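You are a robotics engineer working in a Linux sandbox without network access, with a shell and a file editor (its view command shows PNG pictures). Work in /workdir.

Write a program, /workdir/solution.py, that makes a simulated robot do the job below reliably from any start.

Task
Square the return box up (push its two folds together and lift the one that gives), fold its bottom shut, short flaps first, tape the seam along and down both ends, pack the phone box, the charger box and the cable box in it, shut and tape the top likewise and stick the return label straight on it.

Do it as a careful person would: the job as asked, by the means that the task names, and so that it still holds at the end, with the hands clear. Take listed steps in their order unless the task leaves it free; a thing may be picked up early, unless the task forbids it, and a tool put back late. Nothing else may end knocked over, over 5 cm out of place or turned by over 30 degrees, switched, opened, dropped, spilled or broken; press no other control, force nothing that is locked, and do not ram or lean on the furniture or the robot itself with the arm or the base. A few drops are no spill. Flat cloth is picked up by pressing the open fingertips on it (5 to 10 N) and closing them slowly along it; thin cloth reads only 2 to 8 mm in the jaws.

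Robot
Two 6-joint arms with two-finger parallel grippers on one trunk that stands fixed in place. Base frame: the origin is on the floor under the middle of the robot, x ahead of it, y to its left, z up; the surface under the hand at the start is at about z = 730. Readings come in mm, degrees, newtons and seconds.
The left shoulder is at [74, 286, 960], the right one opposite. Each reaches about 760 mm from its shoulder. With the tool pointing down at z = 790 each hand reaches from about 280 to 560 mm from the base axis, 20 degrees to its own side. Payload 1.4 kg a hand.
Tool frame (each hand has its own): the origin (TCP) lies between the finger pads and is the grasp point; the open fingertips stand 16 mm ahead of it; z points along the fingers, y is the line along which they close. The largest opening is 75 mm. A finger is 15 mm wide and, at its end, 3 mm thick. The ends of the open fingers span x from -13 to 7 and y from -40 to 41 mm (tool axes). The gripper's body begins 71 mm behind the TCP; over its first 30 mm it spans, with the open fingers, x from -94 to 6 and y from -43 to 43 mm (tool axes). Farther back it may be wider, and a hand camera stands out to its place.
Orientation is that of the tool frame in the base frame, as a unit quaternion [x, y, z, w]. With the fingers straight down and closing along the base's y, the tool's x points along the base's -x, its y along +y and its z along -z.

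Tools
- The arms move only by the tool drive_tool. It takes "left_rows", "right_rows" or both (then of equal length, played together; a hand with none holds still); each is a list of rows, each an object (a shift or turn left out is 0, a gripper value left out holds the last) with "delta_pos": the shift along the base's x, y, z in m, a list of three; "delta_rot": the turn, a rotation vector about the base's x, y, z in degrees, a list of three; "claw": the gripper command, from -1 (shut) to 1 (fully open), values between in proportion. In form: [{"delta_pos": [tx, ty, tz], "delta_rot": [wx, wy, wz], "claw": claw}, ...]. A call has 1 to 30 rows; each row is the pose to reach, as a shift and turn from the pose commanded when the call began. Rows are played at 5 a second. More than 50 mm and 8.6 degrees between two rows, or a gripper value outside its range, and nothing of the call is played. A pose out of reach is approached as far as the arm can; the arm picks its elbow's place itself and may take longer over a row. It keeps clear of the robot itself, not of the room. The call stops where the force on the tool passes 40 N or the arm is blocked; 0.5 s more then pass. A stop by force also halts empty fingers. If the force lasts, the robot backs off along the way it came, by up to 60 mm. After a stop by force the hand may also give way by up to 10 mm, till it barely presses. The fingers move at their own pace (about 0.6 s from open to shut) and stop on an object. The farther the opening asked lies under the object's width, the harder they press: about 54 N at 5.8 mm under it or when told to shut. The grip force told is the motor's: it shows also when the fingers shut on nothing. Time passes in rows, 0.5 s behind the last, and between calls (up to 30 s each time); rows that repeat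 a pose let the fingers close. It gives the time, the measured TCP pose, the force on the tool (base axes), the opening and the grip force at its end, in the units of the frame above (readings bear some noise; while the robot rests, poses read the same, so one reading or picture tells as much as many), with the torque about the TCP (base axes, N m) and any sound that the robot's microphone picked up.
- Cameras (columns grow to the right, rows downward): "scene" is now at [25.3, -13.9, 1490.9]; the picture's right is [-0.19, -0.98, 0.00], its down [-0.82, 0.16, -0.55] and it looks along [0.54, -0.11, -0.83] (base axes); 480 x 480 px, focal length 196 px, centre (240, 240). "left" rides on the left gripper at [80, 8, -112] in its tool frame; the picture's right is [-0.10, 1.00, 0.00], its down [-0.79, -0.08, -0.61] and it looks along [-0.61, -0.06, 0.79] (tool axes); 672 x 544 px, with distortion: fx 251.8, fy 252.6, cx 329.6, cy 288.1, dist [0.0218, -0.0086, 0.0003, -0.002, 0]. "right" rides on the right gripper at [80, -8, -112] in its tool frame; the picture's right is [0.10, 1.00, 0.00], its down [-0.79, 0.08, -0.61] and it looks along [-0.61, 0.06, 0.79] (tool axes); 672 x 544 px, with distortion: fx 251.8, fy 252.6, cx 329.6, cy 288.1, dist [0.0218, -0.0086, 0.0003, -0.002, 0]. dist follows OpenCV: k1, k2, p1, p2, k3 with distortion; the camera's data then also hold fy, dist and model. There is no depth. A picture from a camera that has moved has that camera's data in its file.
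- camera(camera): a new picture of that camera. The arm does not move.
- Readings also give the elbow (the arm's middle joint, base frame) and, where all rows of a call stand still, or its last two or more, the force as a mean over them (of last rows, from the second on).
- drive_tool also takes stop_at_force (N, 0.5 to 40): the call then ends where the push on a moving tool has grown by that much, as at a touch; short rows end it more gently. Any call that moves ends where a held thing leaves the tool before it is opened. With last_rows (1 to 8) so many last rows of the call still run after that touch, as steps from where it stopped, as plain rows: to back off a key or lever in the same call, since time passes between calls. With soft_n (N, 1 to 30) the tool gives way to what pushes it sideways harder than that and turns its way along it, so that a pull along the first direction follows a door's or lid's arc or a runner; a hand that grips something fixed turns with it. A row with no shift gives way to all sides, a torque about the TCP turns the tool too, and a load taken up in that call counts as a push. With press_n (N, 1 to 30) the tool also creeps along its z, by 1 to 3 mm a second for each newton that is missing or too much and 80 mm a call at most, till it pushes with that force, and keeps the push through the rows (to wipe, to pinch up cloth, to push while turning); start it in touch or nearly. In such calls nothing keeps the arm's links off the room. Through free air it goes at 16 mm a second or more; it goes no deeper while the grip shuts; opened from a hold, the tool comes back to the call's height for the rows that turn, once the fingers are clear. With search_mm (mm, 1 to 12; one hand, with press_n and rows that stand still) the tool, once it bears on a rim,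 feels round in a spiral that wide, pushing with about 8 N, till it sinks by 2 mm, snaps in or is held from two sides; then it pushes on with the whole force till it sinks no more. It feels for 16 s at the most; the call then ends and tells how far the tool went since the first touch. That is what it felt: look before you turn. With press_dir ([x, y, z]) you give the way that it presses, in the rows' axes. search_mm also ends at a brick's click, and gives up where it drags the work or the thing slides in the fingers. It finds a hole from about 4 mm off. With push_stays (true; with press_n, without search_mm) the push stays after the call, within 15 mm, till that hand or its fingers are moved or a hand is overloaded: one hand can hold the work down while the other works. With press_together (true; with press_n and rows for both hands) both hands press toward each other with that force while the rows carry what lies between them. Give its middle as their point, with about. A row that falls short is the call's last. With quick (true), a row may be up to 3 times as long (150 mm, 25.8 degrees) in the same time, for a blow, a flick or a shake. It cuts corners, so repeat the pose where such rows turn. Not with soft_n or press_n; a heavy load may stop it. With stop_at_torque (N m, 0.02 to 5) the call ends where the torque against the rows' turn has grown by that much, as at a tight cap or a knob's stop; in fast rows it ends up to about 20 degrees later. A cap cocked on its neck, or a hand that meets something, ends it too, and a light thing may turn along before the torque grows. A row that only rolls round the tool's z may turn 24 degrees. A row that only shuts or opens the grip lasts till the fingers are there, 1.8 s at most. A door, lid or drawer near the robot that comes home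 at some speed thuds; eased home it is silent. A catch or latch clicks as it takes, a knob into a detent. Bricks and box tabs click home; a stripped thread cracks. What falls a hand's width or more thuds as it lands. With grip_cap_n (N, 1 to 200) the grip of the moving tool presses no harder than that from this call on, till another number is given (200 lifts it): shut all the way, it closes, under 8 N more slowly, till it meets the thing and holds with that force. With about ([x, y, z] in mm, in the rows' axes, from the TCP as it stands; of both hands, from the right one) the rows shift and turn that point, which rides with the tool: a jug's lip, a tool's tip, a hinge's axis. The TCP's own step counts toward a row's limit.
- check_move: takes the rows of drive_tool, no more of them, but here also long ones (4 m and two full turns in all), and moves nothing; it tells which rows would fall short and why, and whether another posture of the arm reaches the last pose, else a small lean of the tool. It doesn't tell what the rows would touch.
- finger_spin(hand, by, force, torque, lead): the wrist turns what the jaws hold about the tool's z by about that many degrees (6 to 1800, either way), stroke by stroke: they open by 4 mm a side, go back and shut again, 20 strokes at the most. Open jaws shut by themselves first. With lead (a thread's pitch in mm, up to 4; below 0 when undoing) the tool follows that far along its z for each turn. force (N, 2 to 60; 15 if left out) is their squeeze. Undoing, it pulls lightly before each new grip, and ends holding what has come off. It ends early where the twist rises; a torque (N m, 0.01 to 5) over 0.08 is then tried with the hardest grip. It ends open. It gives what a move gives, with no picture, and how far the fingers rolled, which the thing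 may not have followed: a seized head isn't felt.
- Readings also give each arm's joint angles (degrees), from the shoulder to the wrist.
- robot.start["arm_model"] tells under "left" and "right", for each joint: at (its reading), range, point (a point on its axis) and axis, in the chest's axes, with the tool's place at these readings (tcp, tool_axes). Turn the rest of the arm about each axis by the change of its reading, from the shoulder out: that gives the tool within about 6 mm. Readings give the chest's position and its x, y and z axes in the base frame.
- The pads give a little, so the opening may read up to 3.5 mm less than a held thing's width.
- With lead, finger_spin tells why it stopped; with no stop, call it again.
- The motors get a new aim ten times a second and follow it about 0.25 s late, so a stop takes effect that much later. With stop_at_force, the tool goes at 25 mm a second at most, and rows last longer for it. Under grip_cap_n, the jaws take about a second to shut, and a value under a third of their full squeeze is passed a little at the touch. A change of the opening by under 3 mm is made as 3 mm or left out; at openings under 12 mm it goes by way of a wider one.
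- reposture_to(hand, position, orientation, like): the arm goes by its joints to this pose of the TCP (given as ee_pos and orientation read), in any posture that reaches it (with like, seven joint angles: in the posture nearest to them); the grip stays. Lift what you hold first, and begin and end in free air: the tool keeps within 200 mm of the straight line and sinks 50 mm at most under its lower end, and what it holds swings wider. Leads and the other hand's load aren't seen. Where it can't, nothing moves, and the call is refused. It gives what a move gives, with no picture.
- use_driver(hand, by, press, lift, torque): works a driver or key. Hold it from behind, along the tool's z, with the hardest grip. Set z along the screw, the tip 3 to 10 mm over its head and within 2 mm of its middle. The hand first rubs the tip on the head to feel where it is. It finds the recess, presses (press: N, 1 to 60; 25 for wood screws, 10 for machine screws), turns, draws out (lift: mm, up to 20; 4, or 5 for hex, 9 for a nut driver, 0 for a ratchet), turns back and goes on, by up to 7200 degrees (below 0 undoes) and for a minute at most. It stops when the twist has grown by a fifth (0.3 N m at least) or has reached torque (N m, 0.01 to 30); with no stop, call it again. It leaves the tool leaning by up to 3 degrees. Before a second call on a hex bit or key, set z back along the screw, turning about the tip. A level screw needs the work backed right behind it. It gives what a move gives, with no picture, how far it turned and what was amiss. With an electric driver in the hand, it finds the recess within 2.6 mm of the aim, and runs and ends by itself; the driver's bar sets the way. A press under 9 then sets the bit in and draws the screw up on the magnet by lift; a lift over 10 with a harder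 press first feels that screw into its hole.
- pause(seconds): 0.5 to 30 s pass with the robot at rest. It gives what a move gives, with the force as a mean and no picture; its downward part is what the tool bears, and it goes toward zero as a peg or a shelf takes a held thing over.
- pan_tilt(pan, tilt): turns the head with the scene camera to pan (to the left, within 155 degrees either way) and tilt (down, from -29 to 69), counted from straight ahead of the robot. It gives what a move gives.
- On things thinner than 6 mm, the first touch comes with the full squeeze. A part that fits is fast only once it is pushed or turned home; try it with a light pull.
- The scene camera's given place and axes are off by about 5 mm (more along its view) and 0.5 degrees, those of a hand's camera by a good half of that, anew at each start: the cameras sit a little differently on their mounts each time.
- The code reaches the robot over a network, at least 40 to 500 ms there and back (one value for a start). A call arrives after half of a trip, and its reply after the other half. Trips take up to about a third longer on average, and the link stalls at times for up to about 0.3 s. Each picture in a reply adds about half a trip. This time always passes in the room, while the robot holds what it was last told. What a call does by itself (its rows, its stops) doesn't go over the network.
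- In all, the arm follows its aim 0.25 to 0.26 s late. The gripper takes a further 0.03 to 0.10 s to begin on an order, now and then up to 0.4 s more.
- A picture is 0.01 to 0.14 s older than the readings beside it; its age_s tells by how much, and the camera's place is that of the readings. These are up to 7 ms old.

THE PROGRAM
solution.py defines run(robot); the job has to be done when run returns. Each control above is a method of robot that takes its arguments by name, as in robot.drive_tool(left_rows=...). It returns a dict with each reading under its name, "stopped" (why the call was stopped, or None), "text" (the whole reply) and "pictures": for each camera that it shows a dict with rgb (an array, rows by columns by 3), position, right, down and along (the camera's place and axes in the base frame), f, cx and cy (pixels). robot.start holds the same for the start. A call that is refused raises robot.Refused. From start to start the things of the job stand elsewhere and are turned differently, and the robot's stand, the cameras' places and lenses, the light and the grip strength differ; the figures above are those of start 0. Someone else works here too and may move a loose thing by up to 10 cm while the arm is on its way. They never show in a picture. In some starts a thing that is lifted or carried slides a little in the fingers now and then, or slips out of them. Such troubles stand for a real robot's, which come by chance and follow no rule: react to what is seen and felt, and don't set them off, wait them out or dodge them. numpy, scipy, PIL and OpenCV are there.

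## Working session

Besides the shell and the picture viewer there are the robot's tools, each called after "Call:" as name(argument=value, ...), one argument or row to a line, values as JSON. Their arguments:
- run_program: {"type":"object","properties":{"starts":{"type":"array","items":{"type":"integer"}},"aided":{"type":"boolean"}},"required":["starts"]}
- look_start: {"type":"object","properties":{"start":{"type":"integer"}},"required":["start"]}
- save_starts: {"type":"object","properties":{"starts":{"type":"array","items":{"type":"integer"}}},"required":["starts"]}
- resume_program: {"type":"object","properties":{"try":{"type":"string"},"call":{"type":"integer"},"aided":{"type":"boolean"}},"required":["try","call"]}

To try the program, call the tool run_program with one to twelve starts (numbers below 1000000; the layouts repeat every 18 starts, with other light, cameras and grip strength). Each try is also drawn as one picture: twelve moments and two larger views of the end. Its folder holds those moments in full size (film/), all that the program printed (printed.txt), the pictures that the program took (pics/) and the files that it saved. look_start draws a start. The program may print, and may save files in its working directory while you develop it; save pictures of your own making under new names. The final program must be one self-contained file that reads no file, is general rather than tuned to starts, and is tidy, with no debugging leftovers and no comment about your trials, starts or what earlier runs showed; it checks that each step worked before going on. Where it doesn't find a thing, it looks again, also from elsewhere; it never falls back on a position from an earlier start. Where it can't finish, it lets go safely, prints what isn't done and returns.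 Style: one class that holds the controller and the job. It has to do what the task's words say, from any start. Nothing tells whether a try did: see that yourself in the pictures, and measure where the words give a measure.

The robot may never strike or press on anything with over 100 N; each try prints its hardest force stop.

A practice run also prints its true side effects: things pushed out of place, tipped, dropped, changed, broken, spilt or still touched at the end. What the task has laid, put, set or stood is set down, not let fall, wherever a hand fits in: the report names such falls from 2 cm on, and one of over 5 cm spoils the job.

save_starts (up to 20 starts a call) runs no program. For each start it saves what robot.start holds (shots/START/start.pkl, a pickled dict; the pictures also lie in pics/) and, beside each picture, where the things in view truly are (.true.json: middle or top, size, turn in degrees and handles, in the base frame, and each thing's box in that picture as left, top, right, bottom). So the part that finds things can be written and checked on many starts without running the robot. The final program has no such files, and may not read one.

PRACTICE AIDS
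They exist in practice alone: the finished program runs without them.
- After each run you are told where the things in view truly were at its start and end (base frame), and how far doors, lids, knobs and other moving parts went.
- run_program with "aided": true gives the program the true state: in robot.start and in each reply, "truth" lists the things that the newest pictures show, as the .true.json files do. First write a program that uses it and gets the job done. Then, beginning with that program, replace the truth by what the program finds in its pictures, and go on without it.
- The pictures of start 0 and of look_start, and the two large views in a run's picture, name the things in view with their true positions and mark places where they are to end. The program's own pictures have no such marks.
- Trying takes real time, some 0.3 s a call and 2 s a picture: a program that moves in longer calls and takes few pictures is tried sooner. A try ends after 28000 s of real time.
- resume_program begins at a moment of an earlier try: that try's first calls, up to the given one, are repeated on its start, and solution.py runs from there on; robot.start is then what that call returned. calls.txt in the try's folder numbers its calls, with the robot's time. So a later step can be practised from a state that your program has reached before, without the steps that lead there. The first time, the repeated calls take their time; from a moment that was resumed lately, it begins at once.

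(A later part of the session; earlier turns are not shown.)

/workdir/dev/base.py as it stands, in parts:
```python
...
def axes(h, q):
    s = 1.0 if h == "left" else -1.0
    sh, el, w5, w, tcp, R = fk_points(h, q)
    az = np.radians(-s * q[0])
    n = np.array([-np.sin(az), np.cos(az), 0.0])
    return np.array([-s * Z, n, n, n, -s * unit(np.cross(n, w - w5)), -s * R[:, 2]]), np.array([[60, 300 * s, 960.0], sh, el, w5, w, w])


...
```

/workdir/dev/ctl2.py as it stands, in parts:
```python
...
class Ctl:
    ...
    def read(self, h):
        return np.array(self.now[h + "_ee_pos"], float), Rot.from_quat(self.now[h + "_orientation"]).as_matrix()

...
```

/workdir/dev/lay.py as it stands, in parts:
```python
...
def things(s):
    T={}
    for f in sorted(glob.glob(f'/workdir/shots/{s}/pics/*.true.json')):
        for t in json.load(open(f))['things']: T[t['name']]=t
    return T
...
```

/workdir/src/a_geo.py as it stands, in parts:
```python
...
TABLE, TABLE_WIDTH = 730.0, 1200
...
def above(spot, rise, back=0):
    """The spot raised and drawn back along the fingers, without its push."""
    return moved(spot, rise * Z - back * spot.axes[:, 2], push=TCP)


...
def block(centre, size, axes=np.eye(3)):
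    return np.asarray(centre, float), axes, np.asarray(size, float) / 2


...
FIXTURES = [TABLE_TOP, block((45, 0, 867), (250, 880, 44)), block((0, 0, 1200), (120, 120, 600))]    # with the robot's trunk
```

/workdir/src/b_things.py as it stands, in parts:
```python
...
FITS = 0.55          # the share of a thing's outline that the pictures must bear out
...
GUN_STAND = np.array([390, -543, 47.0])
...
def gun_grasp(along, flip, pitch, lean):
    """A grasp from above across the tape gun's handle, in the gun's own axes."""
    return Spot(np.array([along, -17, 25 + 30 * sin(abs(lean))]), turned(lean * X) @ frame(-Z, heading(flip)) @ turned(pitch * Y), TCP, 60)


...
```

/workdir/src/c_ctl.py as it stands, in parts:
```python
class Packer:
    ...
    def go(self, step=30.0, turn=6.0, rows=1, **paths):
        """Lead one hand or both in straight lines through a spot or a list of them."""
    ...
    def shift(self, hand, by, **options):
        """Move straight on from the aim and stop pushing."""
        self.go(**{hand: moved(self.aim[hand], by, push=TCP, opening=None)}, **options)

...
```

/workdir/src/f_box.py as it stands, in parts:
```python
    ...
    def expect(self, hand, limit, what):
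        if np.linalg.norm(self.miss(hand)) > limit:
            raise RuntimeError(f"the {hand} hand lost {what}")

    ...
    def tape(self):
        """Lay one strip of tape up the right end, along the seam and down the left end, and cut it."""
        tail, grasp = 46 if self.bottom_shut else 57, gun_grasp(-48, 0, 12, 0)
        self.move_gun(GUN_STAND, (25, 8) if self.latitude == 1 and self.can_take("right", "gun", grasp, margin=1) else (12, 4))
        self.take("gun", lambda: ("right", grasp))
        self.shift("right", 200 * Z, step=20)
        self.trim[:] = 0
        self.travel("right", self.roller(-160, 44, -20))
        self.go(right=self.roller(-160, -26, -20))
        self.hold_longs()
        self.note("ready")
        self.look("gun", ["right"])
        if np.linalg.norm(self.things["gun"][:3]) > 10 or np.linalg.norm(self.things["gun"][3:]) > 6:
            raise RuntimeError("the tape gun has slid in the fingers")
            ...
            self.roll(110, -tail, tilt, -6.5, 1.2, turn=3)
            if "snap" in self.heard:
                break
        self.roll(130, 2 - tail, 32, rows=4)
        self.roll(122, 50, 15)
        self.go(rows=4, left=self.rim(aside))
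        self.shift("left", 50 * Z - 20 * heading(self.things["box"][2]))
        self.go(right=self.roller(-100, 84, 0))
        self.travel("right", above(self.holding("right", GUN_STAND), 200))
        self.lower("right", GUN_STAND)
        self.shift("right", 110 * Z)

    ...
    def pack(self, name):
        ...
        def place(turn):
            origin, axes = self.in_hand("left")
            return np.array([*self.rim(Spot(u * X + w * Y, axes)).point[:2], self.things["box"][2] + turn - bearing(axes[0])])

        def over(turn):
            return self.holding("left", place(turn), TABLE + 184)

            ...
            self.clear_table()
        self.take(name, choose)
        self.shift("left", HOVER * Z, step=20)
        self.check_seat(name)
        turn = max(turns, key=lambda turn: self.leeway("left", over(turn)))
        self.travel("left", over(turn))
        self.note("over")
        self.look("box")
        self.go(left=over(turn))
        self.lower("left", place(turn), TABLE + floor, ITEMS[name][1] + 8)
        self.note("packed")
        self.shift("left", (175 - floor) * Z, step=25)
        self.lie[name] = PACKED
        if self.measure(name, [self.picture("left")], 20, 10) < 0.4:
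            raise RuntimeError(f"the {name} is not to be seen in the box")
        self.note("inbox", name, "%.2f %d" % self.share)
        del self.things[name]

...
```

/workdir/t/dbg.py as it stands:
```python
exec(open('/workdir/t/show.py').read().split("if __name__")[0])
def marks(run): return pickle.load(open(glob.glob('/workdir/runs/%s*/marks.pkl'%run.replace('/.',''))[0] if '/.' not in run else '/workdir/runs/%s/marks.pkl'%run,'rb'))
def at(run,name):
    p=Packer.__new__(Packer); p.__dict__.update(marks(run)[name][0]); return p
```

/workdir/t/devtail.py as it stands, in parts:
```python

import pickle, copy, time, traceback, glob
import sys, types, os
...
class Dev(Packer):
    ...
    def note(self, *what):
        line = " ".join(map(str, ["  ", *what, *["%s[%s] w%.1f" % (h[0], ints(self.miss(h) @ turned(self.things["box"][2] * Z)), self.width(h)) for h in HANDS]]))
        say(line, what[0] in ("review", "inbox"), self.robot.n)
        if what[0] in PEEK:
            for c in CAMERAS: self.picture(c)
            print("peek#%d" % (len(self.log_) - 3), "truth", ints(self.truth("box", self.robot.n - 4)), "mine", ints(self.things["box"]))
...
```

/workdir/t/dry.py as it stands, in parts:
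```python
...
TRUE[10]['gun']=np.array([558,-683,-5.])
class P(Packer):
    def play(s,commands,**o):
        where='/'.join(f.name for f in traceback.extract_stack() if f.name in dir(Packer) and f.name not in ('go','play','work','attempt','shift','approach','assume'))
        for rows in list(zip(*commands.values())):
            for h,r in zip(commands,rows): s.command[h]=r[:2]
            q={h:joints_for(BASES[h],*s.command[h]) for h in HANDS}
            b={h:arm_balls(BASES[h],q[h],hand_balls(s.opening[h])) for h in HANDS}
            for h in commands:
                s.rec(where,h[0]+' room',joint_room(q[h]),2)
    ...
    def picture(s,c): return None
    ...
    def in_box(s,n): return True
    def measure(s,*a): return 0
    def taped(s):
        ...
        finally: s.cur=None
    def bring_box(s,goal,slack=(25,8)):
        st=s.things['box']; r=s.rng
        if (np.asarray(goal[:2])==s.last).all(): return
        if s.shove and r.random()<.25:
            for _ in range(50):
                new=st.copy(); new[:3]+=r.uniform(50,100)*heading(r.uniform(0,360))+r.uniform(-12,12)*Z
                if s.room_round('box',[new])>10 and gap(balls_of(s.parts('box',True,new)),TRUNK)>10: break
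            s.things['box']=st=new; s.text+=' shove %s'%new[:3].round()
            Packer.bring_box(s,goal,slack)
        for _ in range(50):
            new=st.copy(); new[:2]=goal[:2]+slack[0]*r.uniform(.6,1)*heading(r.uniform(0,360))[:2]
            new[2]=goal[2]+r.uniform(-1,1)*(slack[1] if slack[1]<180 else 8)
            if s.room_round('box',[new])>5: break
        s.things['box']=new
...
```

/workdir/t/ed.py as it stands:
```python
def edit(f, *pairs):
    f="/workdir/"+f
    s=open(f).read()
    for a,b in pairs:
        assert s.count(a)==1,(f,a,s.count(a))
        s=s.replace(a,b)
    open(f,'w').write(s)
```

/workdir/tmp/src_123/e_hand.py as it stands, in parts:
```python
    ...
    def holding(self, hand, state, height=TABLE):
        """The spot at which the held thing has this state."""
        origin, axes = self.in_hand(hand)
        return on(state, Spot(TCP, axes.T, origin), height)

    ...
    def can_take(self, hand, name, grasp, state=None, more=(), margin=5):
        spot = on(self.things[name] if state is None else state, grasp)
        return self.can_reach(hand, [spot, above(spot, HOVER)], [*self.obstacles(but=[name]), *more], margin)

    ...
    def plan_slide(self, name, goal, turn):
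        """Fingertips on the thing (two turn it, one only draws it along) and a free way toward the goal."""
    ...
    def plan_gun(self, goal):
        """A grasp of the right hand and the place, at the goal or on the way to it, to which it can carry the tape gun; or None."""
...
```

```bash
cd /workdir; cat > t/e1.py <<'EOF'
from ed import edit
edit('src/f_box.py',
('''[self.picture("left")], 20, 10) < 0.4:''','''[self.picture("left")], 20, 10) < FITS:'''),
('''self.shift("right", 200 * Z, step=20)''','''self.shift("right", 190 * Z, step=20)'''),
('''above(self.holding("right", GUN_STAND), 200))''','''above(self.holding("right", GUN_STAND), 170))'''),
('''        self.go(left=over(turn))
''','''        self.go(step=25, left=[over(turn), self.holding("left", place(turn), TABLE + floor + 25)])
        self.note("down")
        self.expect("left", 18, "its way into the box")
'''))
EOF
PYTHONPATH=t python3 t/e1.py; cd t; sed -i 's/TRUNK/FIXTURES[1:]/g; s/    def hues_on.*/    def check_seat(s,n): pass/; /def in_box/d; s/def measure(s,\*a): return 0/def measure(s,n,*a): return int(n in ITEMS)/; s/def bring_box(s,goal,slack=(25,8))/def bring_box(s,goal,slack=(24,6))/' dry.py
cat > q7.py <<'EOF'
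exec(open('/workdir/t/dbg.py').read())
p=at('124_start1012/.','seal1'); p.fixtures=FIXTURES+[block((500,-830,1000),(2000,200,2000))]
print('stand', p.can_take('right','gun',gun_grasp(-48,0,12,0),GUN_STAND,margin=1))
def what(st):
    p.things['gun']=np.array(st,float); r=p.plan_gun(GUN_STAND)
    if r: return 'grasp %s x%s z%s -> %s'%(r[0].point.round(),r[0].axes[:,0].round(1),r[0].axes[:,2].round(2),r[1].round())
    try: t,w=p.plan_slide('gun',GUN_STAND,False); return 'slide %s %s'%(list(t),w[-1].round())
    except RuntimeError as e: return 'FAIL'
for st in ([419,-595,68],[419,-575,90],[390,-590,47],[390,-570,55],[440,-600,30],[340,-590,47],[380,-560,110],[450,-560,80],[400,-620,20],[400,-543,140],[400,-560,-30]):
    t=time.time(); print(st,what(st),'%.1fs'%(time.time()-t))
EOF
python3 q7.py; time timeout 500 python3 dry.py '(2,4,9,16,6,10)' '[1]' 2>&1 | tail -30 | cut -c1-200
```

```text
stand True
[419, -595, 68] slide ['right'] [ 390. -543.   68.] 0.4s
[419, -575, 90] grasp [-48. -17.  25.] x[1. 0. 0.] z[ 0.  0. -1.] -> [ 390. -543.   47.] 0.1s
[390, -590, 47] slide ['right'] [ 390. -543.   47.] 0.6s
[390, -570, 55] slide ['right'] [ 390. -543.   55.] 0.5s
[440, -600, 30] grasp [-60. -17.  25.] x[-1.   0.  -0.3] z[ 0.26 -0.   -0.97] -> [ 390. -543.   47.] 0.4s
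[340, -590, 47] slide ['right'] [ 390. -543.   47.] 0.5s
[380, -560, 110] grasp [-48. -17.  25.] x[1. 0. 0.] z[ 0.  0. -1.] -> [ 390. -543.   47.] 0.1s
[450, -560, 80] grasp [-48. -17.  25.] x[1. 0. 0.] z[ 0.  0. -1.] -> [ 390. -543.   47.] 0.1s
[400, -620, 20] grasp [-60. -17.  25.] x[-1.   0.  -0.3] z[ 0.26 -0.   -0.97] -> [ 390. -543.   47.] 0.4s
[400, -543, 140] grasp [-48. -17.  25.] x[1. 0. 0.] z[ 0.  0. -1.] -> [ 390. -543.   47.] 0.1s
[400, -560, -30] grasp [-60. -17.  25.] x[-1.   0.  -0.3] z[ 0.26 -0.   -0.97] -> [ 390. -543.   47.] 0.4s
multiprocessing.pool.RemoteTraceback: 
"""
Traceback (most recent call last):
  File "/workdir/t/dry.py", line 60, in one
    what,step=p.undone()[0]; p.text=what+':'; step()
                                              ~~~~^^
  File "<string>", line 1698, in pack
AttributeError: 'P' object has no attribute 'share'. Did you mean: 'shove'?
"""

The above exception was the direct cause of the following exception:

Traceback (most recent call last):
  File "/workdir/t/dry.py", line 65, in <module>
    with multiprocessing.Pool(os.cpu_count()) as pool: R=pool.map(one,jobs,1)
                                                         ~~~~~~~~^^^^^^^^^^^^
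AttributeError: 'P' object has no attribute 'share'
real	0m50.979s
user	1m39.861s
sys	0m0.646s
```

```bash
cd /workdir/t; sed -i 's/^class P(Packer):/class P(Packer):\n    share=(0,0)/' dry.py; time timeout 500 python3 dry.py '(2,4,9,16,6,10)' '[1]' 2>&1 | tail -30 | cut -c1-200; cd ..; sed -i 's/^import pickle, copy, time, traceback, glob/import pickle, copy, time, traceback, glob, warnings\nwarnings.filterwarnings("ignore", "Mean of empty")/; s/what\[0\] in ("review", "inbox")/what[0] == "review"/' t/devtail.py; ./mk s1
```

```text
('__init__/__init__/crease/crease_right', 'arms') 6 of 6 [(18, [476, -230, -62]), (19, [490, -193, -69]), (23, [466, -202, -66])]
('__init__/__init__/crease/crease_right/press_short', 'arms') 6 of 6 [(9, [500, -219, -59]), (14, [492, -192, -63]), (17, [466, -202, -66])]
('__init__/__init__/crease/fold_long', 'arms') 6 of 6 [(4, [490, -193, -69]), (6, [500, -219, -59]), (11, [466, -202, -66])]
('__init__/__init__/crease/fold_long/pinch', 'arms') 6 of 6 [(6, [490, -193, -69]), (10, [467, -222, -66]), (11, [459, -214, -68])]
('__init__/__init__/crease/fold_shorts', 'arms') 1 of 6 [(29, [490, -193, -69])]
('__init__/__init__/square_up/slide/stroke/travel', 'arms') 1 of 6 [(29, [351, -142, -82])]
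('__init__/__init__/stand_up', 'r trunk') 1 of 6 [(1, [397, -43, -84])]
2068 solution.py
real	1m19.613s
user	2m34.025s
sys	0m0.837s
```

Call:
run_program(
  starts=[1020,1021,1022,1023,1024,1025,1026,1027,1028,1029,1030,1031],
)

```text
start 1020: the program ran to its end; ended at 1370 s after 663 calls; force stops 0; side effects: none; picture: runs/125_start1020/film.png
truly, at the start (base frame, mm): return box middle [530.0, -245.0, 732.0], turned -103.0 degrees; phone box middle [406.0, 109.0, 745.0], turned 163.0 degrees; return box inside top [492.0, -236.0, 803.0], turned -103.0 degrees; charger box middle [324.0, -121.0, 747.0], turned 32.0 degrees; cable box middle [449.0, -18.0, 743.0], turned 35.0 degrees; return label middle [642.0, 12.0, 805.0], turned -65.0 degrees; return box back bottom flap middle [420.0, -363.0, 741.0], turned to 0.0 degrees (shut 90.0, open 0.0); return box front bottom flap middle [451.0, -227.0, 732.0], turned to 0.0 degrees (shut 90.0, open 0.0); return box left bottom flap middle [460.0, -203.0, 738.0], turned to 0.0 degrees (shut 90.0, open 0.0); return box back wall middle [499.0, -381.0, 741.0], turned to 178.0 degrees (shut 90.0, open 0.0); return box left wall middle [536.0, -220.0, 738.0], turned to 2.0 degrees (shut 90.0, open 0.0); return box back top flap middle [579.0, -399.0, 741.0], turned to 0.0 degrees (shut 90.0, open 0.0); return box left top flap middle [611.0, -237.0, 738.0], turned to 0.0 degrees (shut 90.0, open 0.0); return box front top flap middle [610.0, -263.0, 732.0], turned to 0.0 degrees (shut 90.0, open 0.0)
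truly, at the end (base frame, mm): return box middle [549.0, -245.0, 777.0], turned -48.0 degrees; return label middle [515.0, -279.0, 825.0], turned -139.0 degrees; return box back top flap middle [468.0, -317.0, 823.0], turned to 90.0 degrees (shut 90.0, open 0.0); return box back wall middle [442.0, -341.0, 777.0], turned to 90.2 degrees (shut 90.0, open 0.0); return box right top flap middle [536.0, -338.0, 819.0], turned to 89.7 degrees (shut 90.0, open 0.0); return box left top flap middle [455.0, -247.0, 819.0], turned to 89.7 degrees (shut 90.0, open 0.0); return box front top flap middle [522.0, -269.0, 823.0], turned to 90.1 degrees (shut 90.0, open 0.0); return box right wall middle [560.0, -365.0, 777.0], turned to 89.8 degrees (shut 90.0, open 0.0); red tape gun middle [542.0, -625.0, 759.0], turned 9.0 degrees; return box left wall middle [431.0, -221.0, 777.0], turned to 89.8 degrees (shut 90.0, open 0.0)
truly, parts that move: return box back bottom flap turns from 90 (shut) to 0 (open) degrees: 0 at the start, -28.2 to 90.3 on the way, 90 at the end; return box front bottom flap turns from 90 (shut) to 0 (open) degrees: 0 at the start, -0.6 to 90.3 on the way, 90 at the end; return box left bottom flap turns from 90 (shut) to 0 (open) degrees: 0 at the start, 0 to 117 on the way, 89.7 at the end; return box back wall turns from 90 (shut) to 0 (open) degrees: 178 at the start, 45 to 178 on the way, 90.2 at the end; return box left wall turns from 90 (shut) to 0 (open) degrees: 2 at the start, 2 to 135 on the way, 89.8 at the end; return box back top flap turns from 90 (shut) to 0 (open) degrees: 0 at the start, -10.7 to 90.3 on the way, 90 at the end; return box left top flap turns from 90 (shut) to 0 (open) degrees: 0 at the start, 0 to 103.3 on the way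, 89.7 at the end; return box front top flap turns from 90 (shut) to 0 (open) degrees: 0 at the start, -21.7 to 90.1 on the way, 90.1 at the end
@ survey0 0 @ square_up0 53 @ stand_up0 181 @ crease0 199 @ seal0 268 @ lay_down0 333 @ stand_up1 350 @ phone0 368 @ charger0 389 @ cable0 410 @ crease1 431 @ seal1 516 @ peel_label0 581 @ lay_label0 617 @ press_label0 631 @ put_gun_back0 647 The box is folded, packed, taped and labelled.
end 663 t1370 cpu 57 pics 142 17:36:20 18:12:57

start 1021: the program ran to its end; ended at 1433 s after 643 calls; force stops 0; side effects: none; picture: runs/125_start1021/film.png
truly, at the start (base frame, mm): return box middle [439.0, -209.0, 732.0], turned -116.0 degrees; phone box middle [330.0, 81.0, 745.0], turned 86.0 degrees; return box inside top [404.0, -192.0, 803.0], turned -116.0 degrees; charger box middle [511.0, 97.0, 747.0], turned 78.0 degrees; cable box middle [626.0, 123.0, 743.0], turned 175.0 degrees; return label middle [676.0, 16.0, 805.0], turned -96.0 degrees; return box back bottom flap middle [305.0, -299.0, 741.0], turned to 0.0 degrees (shut 90.0, open 0.0); return box front bottom flap middle [367.0, -173.0, 732.0], turned to 0.0 degrees (shut 90.0, open 0.0); return box back wall middle [377.0, -335.0, 741.0], turned to 178.0 degrees (shut 90.0, open 0.0); return box left bottom flap middle [381.0, -153.0, 738.0], turned to 0.0 degrees (shut 90.0, open 0.0); return box left wall middle [451.0, -187.0, 738.0], turned to 2.0 degrees (shut 90.0, open 0.0); return box back top flap middle [450.0, -371.0, 741.0], turned to 0.0 degrees (shut 90.0, open 0.0); return box front top flap middle [512.0, -245.0, 732.0], turned to 0.0 degrees (shut 90.0, open 0.0); return box left top flap middle [520.0,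 -221.0, 738.0], turned to 0.0 degrees (shut 90.0, open 0.0); red tape gun middle [467.0, -580.0, 759.0], turned -14.0 degrees
truly, at the end (base frame, mm): return box middle [487.0, -97.0, 777.0], turned -46.0 degrees; return label middle [457.0, -136.0, 825.0], turned -136.0 degrees; red tape gun middle [467.0, -583.0, 759.0], turned -13.0 degrees
truly, parts that move: return box back bottom flap turns from 90 (shut) to 0 (open) degrees: 0 at the start, -28 to 90.3 on the way, 90 at the end; return box front bottom flap turns from 90 (shut) to 0 (open) degrees: 0 at the start, -0.5 to 90.3 on the way, 90 at the end; return box back wall turns from 90 (shut) to 0 (open) degrees: 178 at the start, 45 to 178 on the way, 90.2 at the end; return box left bottom flap turns from 90 (shut) to 0 (open) degrees: 0 at the start, 0 to 116.6 on the way, 89.7 at the end; return box left wall turns from 90 (shut) to 0 (open) degrees: 2 at the start, 2 to 135 on the way, 89.8 at the end; return box back top flap turns from 90 (shut) to 0 (open) degrees: 0 at the start, -10.4 to 90.3 on the way, 90 at the end; return box front top flap turns from 90 (shut) to 0 (open) degrees: 0 at the start, -20.3 to 90.2 on the way, 90 at the end; return box left top flap turns from 90 (shut) to 0 (open) degrees: 0 at the start, 0 to 103.4 on the way, 89.7 at the end
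@ survey0 0 @ square_up0 53 @ stand_up0 177 @ crease0 195 @ seal0 264 @ lay_down0 329 look#67 box  458 -138 -74 90 -1 -1 0 -2 | err ? ? ? ? ? ? ? ? | exp 26 11 -1 | 0.86 287
@ stand_up1 346 @ phone0 364 @ charger0 385 @ cable0 407 @ crease1 428 @ seal1 514 @ peel_label0 579 @ lay_label0 597 @ press_label0 611 @ put_gun_back0 627 The box is folded, packed, taped and labelled.
end 643 t1433 cpu 50 pics 138 17:35:47 18:12:37

start 1022: the program ran to its end; ended at 1415 s after 642 calls; force stops 0; side effects: none; picture: runs/125_start1022/film.png
truly, at the start (base frame, mm): return box middle [478.0, -205.0, 732.0], turned -77.0 degrees; phone box middle [526.0, 166.0, 745.0], turned 179.0 degrees; return box inside top [440.0, -214.0, 803.0], turned -77.0 degrees; charger box middle [485.0, 54.0, 747.0], turned 13.0 degrees; cable box middle [318.0, -13.0, 743.0], turned -121.0 degrees; return label middle [625.0, -10.0, 805.0], turned -90.0 degrees; return box back bottom flap middle [430.0, -360.0, 741.0], turned to 0.0 degrees (shut 90.0, open 0.0); return box front bottom flap middle [399.0, -223.0, 732.0], turned to 0.0 degrees (shut 90.0, open 0.0); return box left bottom flap middle [397.0, -198.0, 738.0], turned to 0.0 degrees (shut 90.0, open 0.0); return box back wall middle [509.0, -342.0, 741.0], turned to 178.0 degrees (shut 90.0, open 0.0); return box left wall middle [473.0, -181.0, 738.0], turned to 2.0 degrees (shut 90.0, open 0.0); return box back top flap middle [589.0, -324.0, 741.0], turned to 0.0 degrees (shut 90.0, open 0.0); return box left top flap middle [548.0, -163.0, 738.0], turned to 0.0 degrees (shut 90.0, open 0.0); return box front top flap middle [557.0, -187.0, 732.0], turned to 0.0 degrees (shut 90.0, open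 0.0); red tape gun middle [508.0, -627.0, 759.0], turned 20.0 degrees; label feeder middle [651.0, -10.0, 767.0], turned -90.0 degrees
truly, at the end (base frame, mm): return box middle [468.0, -184.0, 777.0], turned -47.0 degrees; return label middle [435.0, -224.0, 825.0], turned -137.0 degrees; return box back top flap middle [389.0, -258.0, 823.0], turned to 89.9 degrees (shut 90.0, open 0.0); return box back wall middle [363.0, -282.0, 777.0], turned to 90.2 degrees (shut 90.0, open 0.0); red tape gun middle [508.0, -630.0, 759.0], turned 22.0 degrees; return box right wall middle [481.0, -305.0, 777.0], turned to 89.8 degrees (shut 90.0, open 0.0); return box front top flap middle [442.0, -209.0, 823.0], turned to 89.9 degrees (shut 90.0, open 0.0); return box left top flap middle [374.0, -188.0, 819.0], turned to 89.7 degrees (shut 90.0, open 0.0)
truly, parts that move: return box back bottom flap turns from 90 (shut) to 0 (open) degrees: 0 at the start, -27.6 to 90.3 on the way, 90 at the end; return box front bottom flap turns from 90 (shut) to 0 (open) degrees: 0 at the start, -0.6 to 90.3 on the way, 90 at the end; return box left bottom flap turns from 90 (shut) to 0 (open) degrees: 0 at the start, 0 to 117.2 on the way, 89.7 at the end; return box back wall turns from 90 (shut) to 0 (open) degrees: 178 at the start, 45 to 178 on the way, 90.2 at the end; return box left wall turns from 90 (shut) to 0 (open) degrees: 2 at the start, 2 to 135 on the way, 89.8 at the end; return box back top flap turns from 90 (shut) to 0 (open) degrees: 0 at the start, -10.7 to 90.1 on the way, 89.9 at the end; return box left top flap turns from 90 (shut) to 0 (open) degrees: 0 at the start, 0 to 103.4 on the way, 89.7 at the end; return box front top flap turns from 90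 (shut) to 0 (open) degrees: 0 at the start, -20.6 to 90 on the way, 89.9 at the end
@ survey0 0 @ square_up0 53 @ stand_up0 161 @ crease0 179 @ seal0 248 @ lay_down0 313 @ stand_up1 330 @ phone0 348 @ charger0 369 @ cable0 391 @ crease1 412 @ seal1 498 @ peel_label0 563 @ lay_label0 596 @ press_label0 610 @ put_gun_back0 626 The box is folded, packed, taped and labelled.
end 642 t1415 cpu 51 pics 136 17:36:54 18:14:02

start 1023: the program ran to its end; ended at 1314 s after 692 calls; force stops 0; side effects: none; picture: runs/125_start1023/film.png
truly, at the start (base frame, mm): phone box middle [358.0, 136.0, 745.0], turned 39.0 degrees; return box inside top [514.0, -229.0, 803.0], turned -172.0 degrees; charger box middle [371.0, -51.0, 747.0], turned -147.0 degrees; cable box middle [502.0, -25.0, 743.0], turned -99.0 degrees; return label middle [607.0, 43.0, 805.0], turned -82.0 degrees; return box right bottom flap middle [345.0, -213.0, 734.0], turned to -0.0 degrees (shut 90.0, open 0.0); return box right wall middle [356.0, -290.0, 734.0], turned to 2.0 degrees (shut 90.0, open 0.0); return box back bottom flap middle [370.0, -206.0, 741.0], turned to 0.0 degrees (shut 90.0, open 0.0); return box back wall middle [381.0, -287.0, 741.0], turned to 178.0 degrees (shut 90.0, open 0.0); return box right top flap middle [366.0, -367.0, 734.0], turned to -0.0 degrees (shut 90.0, open 0.0); return box back top flap middle [392.0, -367.0, 741.0], turned to 0.0 degrees (shut 90.0, open 0.0); return box front bottom flap middle [508.0, -187.0, 732.0], turned to 0.0 degrees (shut 90.0, open 0.0); return box left bottom flap middle [534.0, -188.0, 738.0], turned to 0.0 degrees (shut 90.0, open 0.0); return box left wall middle [544.0, -264.0, 738.0], turned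 to 2.0 degrees (shut 90.0, open 0.0); return box left top flap middle [555.0, -341.0, 738.0], turned to 0.0 degrees (shut 90.0, open 0.0); red tape gun middle [502.0, -595.0, 759.0], turned 35.0 degrees
truly, at the end (base frame, mm): return box middle [490.0, -164.0, 777.0], turned -49.0 degrees; return label middle [457.0, -202.0, 825.0], turned -139.0 degrees; return box back top flap middle [409.0, -235.0, 823.0], turned to 89.8 degrees (shut 90.0, open 0.0); red tape gun middle [500.0, -600.0, 759.0], turned 36.0 degrees; return box right top flap middle [476.0, -257.0, 819.0], turned to 89.7 degrees (shut 90.0, open 0.0); return box back wall middle [382.0, -259.0, 777.0], turned to 90.2 degrees (shut 90.0, open 0.0); return box right wall middle [500.0, -284.0, 777.0], turned to 89.8 degrees (shut 90.0, open 0.0)
truly, parts that move: return box right bottom flap turns from 90 (shut) to 0 (open) degrees: -0 at the start, -0 to 107.5 on the way, 89.7 at the end; return box right wall turns from 90 (shut) to 0 (open) degrees: 2 at the start, 2 to 135 on the way, 89.8 at the end; return box back bottom flap turns from 90 (shut) to 0 (open) degrees: 0 at the start, -28.7 to 90.1 on the way, 90 at the end; return box back wall turns from 90 (shut) to 0 (open) degrees: 178 at the start, 45 to 178 on the way, 90.2 at the end; return box right top flap turns from 90 (shut) to 0 (open) degrees: -0 at the start, -0.1 to 103.9 on the way, 89.7 at the end; return box back top flap turns from 90 (shut) to 0 (open) degrees: 0 at the start, -10.5 to 90.1 on the way, 89.8 at the end; return box front bottom flap turns from 90 (shut) to 0 (open) degrees: 0 at the start, -1.1 to 90.3 on the way, 90 at the end; return box left bottom flap turns from 90 (shut) to 0 (open) degrees: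 0 at the start, 0 to 117.8 on the way, 89.7 at the end
@ survey0 0 @ square_up0 53 @ stand_up0 212 @ crease0 230 @ seal0 299 @ lay_down0 364 @ stand_up1 381 @ phone0 399 @ charger0 420 @ cable0 441 @ crease1 462 @ seal1 547 @ peel_label0 612 @ lay_label0 646 @ press_label0 660 @ put_gun_back0 676 The box is folded, packed, taped and labelled.
end 692 t1314 cpu 59 pics 152 17:36:17 18:11:30

start 1024: the program ran to its end; ended at 1314 s after 632 calls; force stops 0; side effects: none; picture: runs/125_start1024/film.png
truly, at the start (base frame, mm): return box middle [408.0, -171.0, 732.0], turned -113.0 degrees; phone box middle [578.0, 235.0, 745.0], turned 169.0 degrees; return box inside top [372.0, -155.0, 803.0], turned -113.0 degrees; charger box middle [325.0, 37.0, 747.0], turned 95.0 degrees; cable box middle [493.0, 99.0, 743.0], turned -61.0 degrees; return label middle [649.0, 60.0, 805.0], turned -87.0 degrees; return box left bottom flap middle [347.0, -117.0, 738.0], turned to 0.0 degrees (shut 90.0, open 0.0); return box left wall middle [418.0, -148.0, 738.0], turned to 2.0 degrees (shut 90.0, open 0.0); return box front bottom flap middle [334.0, -139.0, 732.0], turned to 0.0 degrees (shut 90.0, open 0.0); return box left top flap middle [489.0, -178.0, 738.0], turned to 0.0 degrees (shut 90.0, open 0.0); return box back bottom flap middle [278.0, -267.0, 741.0], turned to 0.0 degrees (shut 90.0, open 0.0); return box back wall middle [353.0, -299.0, 741.0], turned to 178.0 degrees (shut 90.0, open 0.0); return box front top flap middle [483.0, -203.0, 732.0], turned to 0.0 degrees (shut 90.0, open 0.0); return box back top flap middle [428.0, -331.0, 741.0], turned to 0.0 degrees (shut 90.0, open 0.0); label feeder middle [675.0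, 62.0, 767.0], turned -87.0 degrees; red tape gun middle [514.0, -455.0, 759.0], turned 24.0 degrees
truly, at the end (base frame, mm): return box middle [484.0, -103.0, 777.0], turned -49.0 degrees; return label middle [448.0, -140.0, 825.0], turned -139.0 degrees; red tape gun middle [511.0, -458.0, 759.0], turned 24.0 degrees; return box back top flap middle [402.0, -174.0, 823.0], turned to 89.9 degrees (shut 90.0, open 0.0)
truly, parts that move: return box left bottom flap turns from 90 (shut) to 0 (open) degrees: 0 at the start, 0 to 117.2 on the way, 89.7 at the end; return box left wall turns from 90 (shut) to 0 (open) degrees: 2 at the start, 2 to 135 on the way, 89.9 at the end; return box front bottom flap turns from 90 (shut) to 0 (open) degrees: 0 at the start, -0.7 to 90.3 on the way, 90 at the end; return box left top flap turns from 90 (shut) to 0 (open) degrees: 0 at the start, 0 to 103.4 on the way, 89.7 at the end; return box back bottom flap turns from 90 (shut) to 0 (open) degrees: 0 at the start, -27.3 to 90.3 on the way, 90 at the end; return box back wall turns from 90 (shut) to 0 (open) degrees: 178 at the start, 45 to 178 on the way, 90.1 at the end; return box front top flap turns from 90 (shut) to 0 (open) degrees: 0 at the start, -25.2 to 89.9 on the way, 89.9 at the end; return box back top flap turns from 90 (shut) to 0 (open) degrees: 0 at the start, -10.7 to 90.1 on the way, 89.9 at the end
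@ survey0 0 @ square_up0 53 @ stand_up0 168 @ crease0 186 @ seal0 255 @ lay_down0 320 @ stand_up1 337 @ phone0 355 @ charger0 376 @ cable0 397 @ crease1 418 @ seal1 503 @ peel_label0 568 @ lay_label0 586 @ press_label0 600 @ put_gun_back0 616 The box is folded, packed, taped and labelled.
end 632 t1314 cpu 52 pics 134 17:36:55 18:11:26

start 1025: the program ran to its end; ended at 1522 s after 683 calls; force stops 0; side effects: none; picture: runs/125_start1025/film.png
truly, at the start (base frame, mm): return box middle [497.0, -252.0, 732.0], turned -138.0 degrees; phone box middle [686.0, 121.0, 745.0], turned 141.0 degrees; return box inside top [470.0, -223.0, 803.0], turned -138.0 degrees; charger box middle [473.0, 154.0, 747.0], turned -66.0 degrees; cable box middle [412.0, -73.0, 743.0], turned -89.0 degrees; return label middle [660.0, -27.0, 805.0], turned -92.0 degrees; return box back bottom flap middle [339.0, -287.0, 741.0], turned to 0.0 degrees (shut 90.0, open 0.0); return box back wall middle [393.0, -347.0, 741.0], turned to 178.0 degrees (shut 90.0, open 0.0); return box front bottom flap middle [442.0, -192.0, 732.0], turned to 0.0 degrees (shut 90.0, open 0.0); return box left bottom flap middle [463.0, -178.0, 738.0], turned to 0.0 degrees (shut 90.0, open 0.0); return box left wall middle [515.0, -235.0, 738.0], turned to 2.0 degrees (shut 90.0, open 0.0); return box back top flap middle [448.0, -407.0, 741.0], turned to 0.0 degrees (shut 90.0, open 0.0); return box front top flap middle [552.0, -312.0, 732.0], turned to 0.0 degrees (shut 90.0, open 0.0); return box left top flap middle [567.0, -293.0, 738.0], turned to 0.0 degrees (shut 90.0, open 0.0); red tape gun middle [429.0, -562.0, 759.0], turned -5.0 degrees
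truly, at the end (base frame, mm): return box middle [483.0, -186.0, 777.0], turned -48.0 degrees; return label middle [453.0, -225.0, 825.0], turned -139.0 degrees; red tape gun middle [430.0, -566.0, 759.0], turned -4.0 degrees; return box back top flap middle [403.0, -258.0, 823.0], turned to 90.0 degrees (shut 90.0, open 0.0); return box right top flap middle [471.0, -279.0, 819.0], turned to 89.7 degrees (shut 90.0, open 0.0); return box back wall middle [376.0, -281.0, 777.0], turned to 90.2 degrees (shut 90.0, open 0.0); return box right wall middle [494.0, -306.0, 777.0], turned to 89.8 degrees (shut 90.0, open 0.0); return box front top flap middle [457.0, -209.0, 823.0], turned to 90.0 degrees (shut 90.0, open 0.0); return box left top flap middle [389.0, -188.0, 819.0], turned to 89.7 degrees (shut 90.0, open 0.0)
truly, parts that move: return box back bottom flap turns from 90 (shut) to 0 (open) degrees: 0 at the start, -27.8 to 90.3 on the way, 90 at the end; return box back wall turns from 90 (shut) to 0 (open) degrees: 178 at the start, 45 to 178 on the way, 90.2 at the end; return box front bottom flap turns from 90 (shut) to 0 (open) degrees: 0 at the start, -0.5 to 90.3 on the way, 90 at the end; return box left bottom flap turns from 90 (shut) to 0 (open) degrees: 0 at the start, 0 to 116.8 on the way, 89.7 at the end; return box left wall turns from 90 (shut) to 0 (open) degrees: 2 at the start, 2 to 135 on the way, 89.8 at the end; return box back top flap turns from 90 (shut) to 0 (open) degrees: 0 at the start, -10.7 to 90.1 on the way, 90 at the end; return box front top flap turns from 90 (shut) to 0 (open) degrees: 0 at the start, -20.1 to 90.1 on the way, 90 at the end; return box left top flap turns from 90 (shut) to 0 (open) degrees: 0 at the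 start, 0 to 103.4 on the way, 89.7 at the end
@ survey0 0 @ square_up0 53 @ stand_up0 180 @ crease0 198 @ seal0 267 @ lay_down0 332 @ stand_up1 349 @ phone0 367 @ charger0 388 TROUBLE 393 RuntimeError('the fingers missed the charger') ['pack:1682', 'take:1045']
   review charger 0.40 0 451 209 30; 1.00 0 352 218 -151; 1.00 0 352 218 29; 0.49 1 349 210 -174; 0.49 1 349 210 6; 0.73 2 338 209 -240; 0.73 2 338 209 -60; l[-2 2 -1] w22.1 r[1 0 0] w47.8
   review 0.89 s 90 -1 0 -1 0; 0.87 s 90 -1 -1 -1 0; l[-1 0 1] w22.1 r[-1 0 0] w47.8
@ charger1 409 @ cable0 430 @ crease1 451 @ seal1 536 @ peel_label0 601 @ lay_label0 637 @ press_label0 651 @ put_gun_back0 667 The box is folded, packed, taped and labelled.
end 683 t1522 cpu 58 pics 147 17:35:49 18:14:25

start 1026: the program ran to its end; ended at 1246 s after 648 calls; force stops 0; side effects: none; picture: runs/125_start1026/film.png
truly, at the start (base frame, mm): return box middle [536.0, -292.0, 732.0], turned -90.0 degrees; phone box middle [428.0, 156.0, 745.0], turned 108.0 degrees; return box inside top [496.0, -292.0, 803.0], turned -90.0 degrees; charger box middle [393.0, -133.0, 747.0], turned 3.0 degrees; cable box middle [475.0, 35.0, 743.0], turned -9.0 degrees; return label middle [695.0, -27.0, 805.0], turned -95.0 degrees; return box left bottom flap middle [459.0, -267.0, 738.0], turned to 0.0 degrees (shut 90.0, open 0.0); return box front bottom flap middle [455.0, -292.0, 732.0], turned to 0.0 degrees (shut 90.0, open 0.0); return box back bottom flap middle [454.0, -432.0, 741.0], turned to 0.0 degrees (shut 90.0, open 0.0); return box left wall middle [536.0, -267.0, 738.0], turned to 2.0 degrees (shut 90.0, open 0.0); return box right bottom flap middle [458.0, -457.0, 734.0], turned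 to -0.0 degrees (shut 90.0, open 0.0); return box back wall middle [535.0, -432.0, 741.0], turned to 178.0 degrees (shut 90.0, open 0.0); return box left top flap middle [613.0, -267.0, 738.0], turned to 0.0 degrees (shut 90.0, open 0.0); return box front top flap middle [617.0, -292.0, 732.0], turned to 0.0 degrees (shut 90.0, open 0.0); return box back top flap middle [617.0, -432.0, 741.0], turned to 0.0 degrees (shut 90.0, open 0.0)
truly, at the end (base frame, mm): return box middle [482.0, -100.0, 777.0], turned -48.0 degrees; return label middle [447.0, -135.0, 825.0], turned -139.0 degrees; red tape gun middle [521.0, -648.0, 759.0], turned 6.0 degrees
truly, parts that move: return box left bottom flap turns from 90 (shut) to 0 (open) degrees: 0 at the start, 0 to 117.1 on the way, 89.7 at the end; return box front bottom flap turns from 90 (shut) to 0 (open) degrees: 0 at the start, -1 to 90.3 on the way, 90 at the end; return box back bottom flap turns from 90 (shut) to 0 (open) degrees: 0 at the start, -28.7 to 90.2 on the way, 89.9 at the end; return box left wall turns from 90 (shut) to 0 (open) degrees: 2 at the start, 2 to 135 on the way, 89.8 at the end; return box right bottom flap turns from 90 (shut) to 0 (open) degrees: -0 at the start, -0 to 107.4 on the way, 89.7 at the end; return box back wall turns from 90 (shut) to 0 (open) degrees: 178 at the start, 45 to 178 on the way, 90.2 at the end; return box left top flap turns from 90 (shut) to 0 (open) degrees: 0 at the start, -0.1 to 103.3 on the way, 89.7 at the end; return box front top flap turns from 90 (shut) to 0 (open) degrees: 0 at the start, -19.1 to 90.1 on the way, 90 at the end
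@ survey0 0 @ square_up0 53 @ stand_up0 182 @ crease0 200 @ seal0 269 @ lay_down0 334 @ stand_up1 351 @ phone0 369 @ charger0 390 @ cable0 412 @ crease1 433 @ seal1 519 @ peel_label0 584 @ lay_label0 602 @ press_label0 616 @ put_gun_back0 632 The box is folded, packed, taped and labelled.
end 648 t1246 cpu 49 pics 138 17:36:20 18:10:26

start 1027: the program ran to its end; ended at 1334 s after 634 calls; force stops 0; side effects: none; picture: runs/125_start1027/film.png
truly, at the start (base frame, mm): return box middle [358.0, -168.0, 732.0], turned -122.0 degrees; phone box middle [478.0, 89.0, 745.0], turned -159.0 degrees; return box inside top [325.0, -147.0, 803.0], turned -122.0 degrees; charger box middle [328.0, 98.0, 747.0], turned -152.0 degrees; cable box middle [525.0, 236.0, 743.0], turned -3.0 degrees; return label middle [622.0, 25.0, 805.0], turned -89.0 degrees; return box left wall middle [371.0, -147.0, 738.0], turned to 2.0 degrees (shut 90.0, open 0.0); return box left top flap middle [437.0, -188.0, 738.0], turned to 0.0 degrees (shut 90.0, open 0.0); return box front top flap middle [427.0, -211.0, 732.0], turned to 0.0 degrees (shut 90.0, open 0.0); return box back wall middle [283.0, -286.0, 741.0], turned to 178.0 degrees (shut 90.0, open 0.0); return box left bottom flap middle [306.0, -106.0, 738.0], turned to 0.0 degrees (shut 90.0, open 0.0); return box front bottom flap middle [289.0, -125.0, 732.0], turned to 0.0 degrees (shut 90.0, open 0.0); return box back top flap middle [352.0, -330.0, 741.0], turned to 0.0 degrees (shut 90.0, open 0.0); return box back bottom flap middle [215.0, -243.0, 741.0], turned to 0.0 degrees (shut 90.0, open 0.0); label feeder middle [648.0, 26.0, 767.0], turned -89.0 degrees; red tape gun middle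 [462.0, -545.0, 759.0], turned -10.0 degrees
truly, at the end (base frame, mm): return box middle [485.0, -165.0, 777.0], turned -49.0 degrees; return label middle [454.0, -201.0, 825.0], turned -140.0 degrees; red tape gun middle [457.0, -545.0, 759.0], turned -10.0 degrees; return box back top flap middle [404.0, -236.0, 823.0], turned to 89.9 degrees (shut 90.0, open 0.0); return box back wall middle [377.0, -260.0, 777.0], turned to 90.2 degrees (shut 90.0, open 0.0); return box front top flap middle [458.0, -189.0, 823.0], turned to 89.9 degrees (shut 90.0, open 0.0); return box left top flap middle [391.0, -166.0, 819.0], turned to 89.7 degrees (shut 90.0, open 0.0)
truly, parts that move: return box left wall turns from 90 (shut) to 0 (open) degrees: 2 at the start, 2 to 135 on the way, 89.8 at the end; return box left top flap turns from 90 (shut) to 0 (open) degrees: 0 at the start, -0.5 to 103.3 on the way, 89.7 at the end; return box front top flap turns from 90 (shut) to 0 (open) degrees: 0 at the start, -23.3 to 89.9 on the way, 89.9 at the end; return box back wall turns from 90 (shut) to 0 (open) degrees: 178 at the start, 45 to 178 on the way, 90.2 at the end; return box left bottom flap turns from 90 (shut) to 0 (open) degrees: 0 at the start, 0 to 117.4 on the way, 89.7 at the end; return box front bottom flap turns from 90 (shut) to 0 (open) degrees: 0 at the start, -0.5 to 90.3 on the way, 90 at the end; return box back top flap turns from 90 (shut) to 0 (open) degrees: 0 at the start, -10.4 to 90.1 on the way, 89.9 at the end; return box back bottom flap turns from 90 (shut) to 0 (open) degrees: 0 at the start, -27.7 to 90.1 on the way, 90 at the end
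@ survey0 0 @ square_up0 53 @ stand_up0 154 @ crease0 172 @ seal0 241 @ lay_down0 306 @ stand_up1 323 @ phone0 341 @ charger0 362 @ cable0 383 @ crease1 404 @ seal1 489 @ peel_label0 554 @ lay_label0 588 @ press_label0 602 @ put_gun_back0 618 The box is folded, packed, taped and labelled.
end 634 t1334 cpu 52 pics 136 17:36:20 18:11:40

start 1028: the program ran to its end; ended at 1203 s after 644 calls; force stops 0; side effects: none; picture: runs/125_start1028/film.png
truly, at the start (base frame, mm): phone box middle [421.0, 278.0, 745.0], turned -112.0 degrees; return box inside top [337.0, 10.0, 803.0], turned -125.0 degrees; charger box middle [587.0, -27.0, 747.0], turned -16.0 degrees; cable box middle [544.0, 250.0, 743.0], turned -77.0 degrees; return label middle [682.0, 88.0, 805.0], turned -92.0 degrees; return box back wall middle [288.0, -127.0, 741.0], turned to 178.0 degrees (shut 90.0, open 0.0); return box back top flap middle [355.0, -174.0, 741.0], turned to 0.0 degrees (shut 90.0, open 0.0); return box back bottom flap middle [222.0, -80.0, 741.0], turned to 0.0 degrees (shut 90.0, open 0.0); return box left wall middle [384.0, 8.0, 738.0], turned to 2.0 degrees (shut 90.0, open 0.0); return box front top flap middle [436.0, -59.0, 732.0], turned to 0.0 degrees (shut 90.0, open 0.0); return box front bottom flap middle [303.0, 34.0, 732.0], turned to 0.0 degrees (shut 90.0, open 0.0); return box left top flap middle [447.0, -37.0, 738.0], turned to 0.0 degrees (shut 90.0, open 0.0); return box left bottom flap middle [320.0, 53.0, 738.0], turned to 0.0 degrees (shut 90.0, open 0.0)
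truly, at the end (base frame, mm): return box middle [485.0, -98.0, 777.0], turned -48.0 degrees; return label middle [453.0, -136.0, 825.0], turned -139.0 degrees; red tape gun middle [538.0, -514.0, 759.0], turned 33.0 degrees
truly, parts that move: return box back wall turns from 90 (shut) to 0 (open) degrees: 178 at the start, 45 to 178 on the way, 90.1 at the end; return box back top flap turns from 90 (shut) to 0 (open) degrees: 0 at the start, -10.6 to 90.1 on the way, 90 at the end; return box back bottom flap turns from 90 (shut) to 0 (open) degrees: 0 at the start, -28.8 to 90.3 on the way, 90 at the end; return box left wall turns from 90 (shut) to 0 (open) degrees: 2 at the start, 2 to 135 on the way, 89.9 at the end; return box front top flap turns from 90 (shut) to 0 (open) degrees: 0 at the start, -21.7 to 90.2 on the way, 90 at the end; return box front bottom flap turns from 90 (shut) to 0 (open) degrees: 0 at the start, -0.6 to 90.3 on the way, 90 at the end; return box left top flap turns from 90 (shut) to 0 (open) degrees: 0 at the start, -0.1 to 103.3 on the way, 89.7 at the end; return box left bottom flap turns from 90 (shut) to 0 (open) degrees: 0 at the start, 0 to 117.6 on the way, 89.7 at the end
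@ survey0 0 @ square_up0 53 @ stand_up0 152 @ crease0 170 @ seal0 239   ! 245 drive_tool [('stopped', 'stopped in row 5 (right hand): the held thing left the tool; the commanded pose is now the measured one')]
TROUBLE 247 RuntimeError('stopped in row 5 (right hand): the held thing left the tool; the commanded pose is now the measured one') ['tape:1562', 'shift:618', 'go:571', 'play:600']
   review 0.95 s 90 84 87 33 43; 0.92 s 90 85 87 34 43; l[-1 1 1] w52.6 r[1 0 2] w22.0
@ seal1 263 @ lay_down0 328 @ stand_up1 345 @ phone0 363 look#75 phone  387 204 -111 | err ? ? ? | exp 33 72 0 | 1.00 86
@ charger0 387 @ cable0 409 @ crease1 430 @ seal2 515 @ peel_label0 580 @ lay_label0 598 @ press_label0 612 @ put_gun_back0 628 The box is folded, packed, taped and labelled.
end 644 t1203 cpu 56 pics 140 17:35:49 18:08:51

start 1029: the program ran to its end; ended at 1212 s after 645 calls; force stops 0; side effects: none; picture: runs/125_start1029/film.png
truly, at the start (base frame, mm): return box middle [517.0, -219.0, 732.0], turned -119.0 degrees; phone box middle [564.0, 112.0, 745.0], turned -26.0 degrees; return box inside top [482.0, -200.0, 803.0], turned -119.0 degrees; charger box middle [406.0, -47.0, 747.0], turned -159.0 degrees; cable box middle [563.0, -55.0, 743.0], turned -8.0 degrees; return label middle [701.0, -34.0, 805.0], turned -94.0 degrees; return box back bottom flap middle [379.0, -303.0, 741.0], turned to 0.0 degrees (shut 90.0, open 0.0); return box right bottom flap middle [370.0, -327.0, 734.0], turned to -0.0 degrees (shut 90.0, open 0.0); return box front bottom flap middle [445.0, -180.0, 732.0], turned to 0.0 degrees (shut 90.0, open 0.0); return box back wall middle [450.0, -342.0, 741.0], turned to 178.0 degrees (shut 90.0, open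 0.0); return box left bottom flap middle [461.0, -160.0, 738.0], turned to 0.0 degrees (shut 90.0, open 0.0); return box left wall middle [529.0, -197.0, 738.0], turned to 2.0 degrees (shut 90.0, open 0.0); return box back top flap middle [522.0, -381.0, 741.0], turned to 0.0 degrees (shut 90.0, open 0.0); return box front top flap middle [588.0, -258.0, 732.0], turned to 0.0 degrees (shut 90.0, open 0.0); return box left top flap middle [597.0, -234.0, 738.0], turned to 0.0 degrees (shut 90.0, open 0.0)
truly, at the end (base frame, mm): return box middle [486.0, -101.0, 777.0], turned -49.0 degrees; return label middle [452.0, -136.0, 825.0], turned -139.0 degrees; red tape gun middle [504.0, -588.0, 759.0], turned -13.0 degrees; return box back top flap middle [405.0, -173.0, 823.0], turned to 89.9 degrees (shut 90.0, open 0.0)
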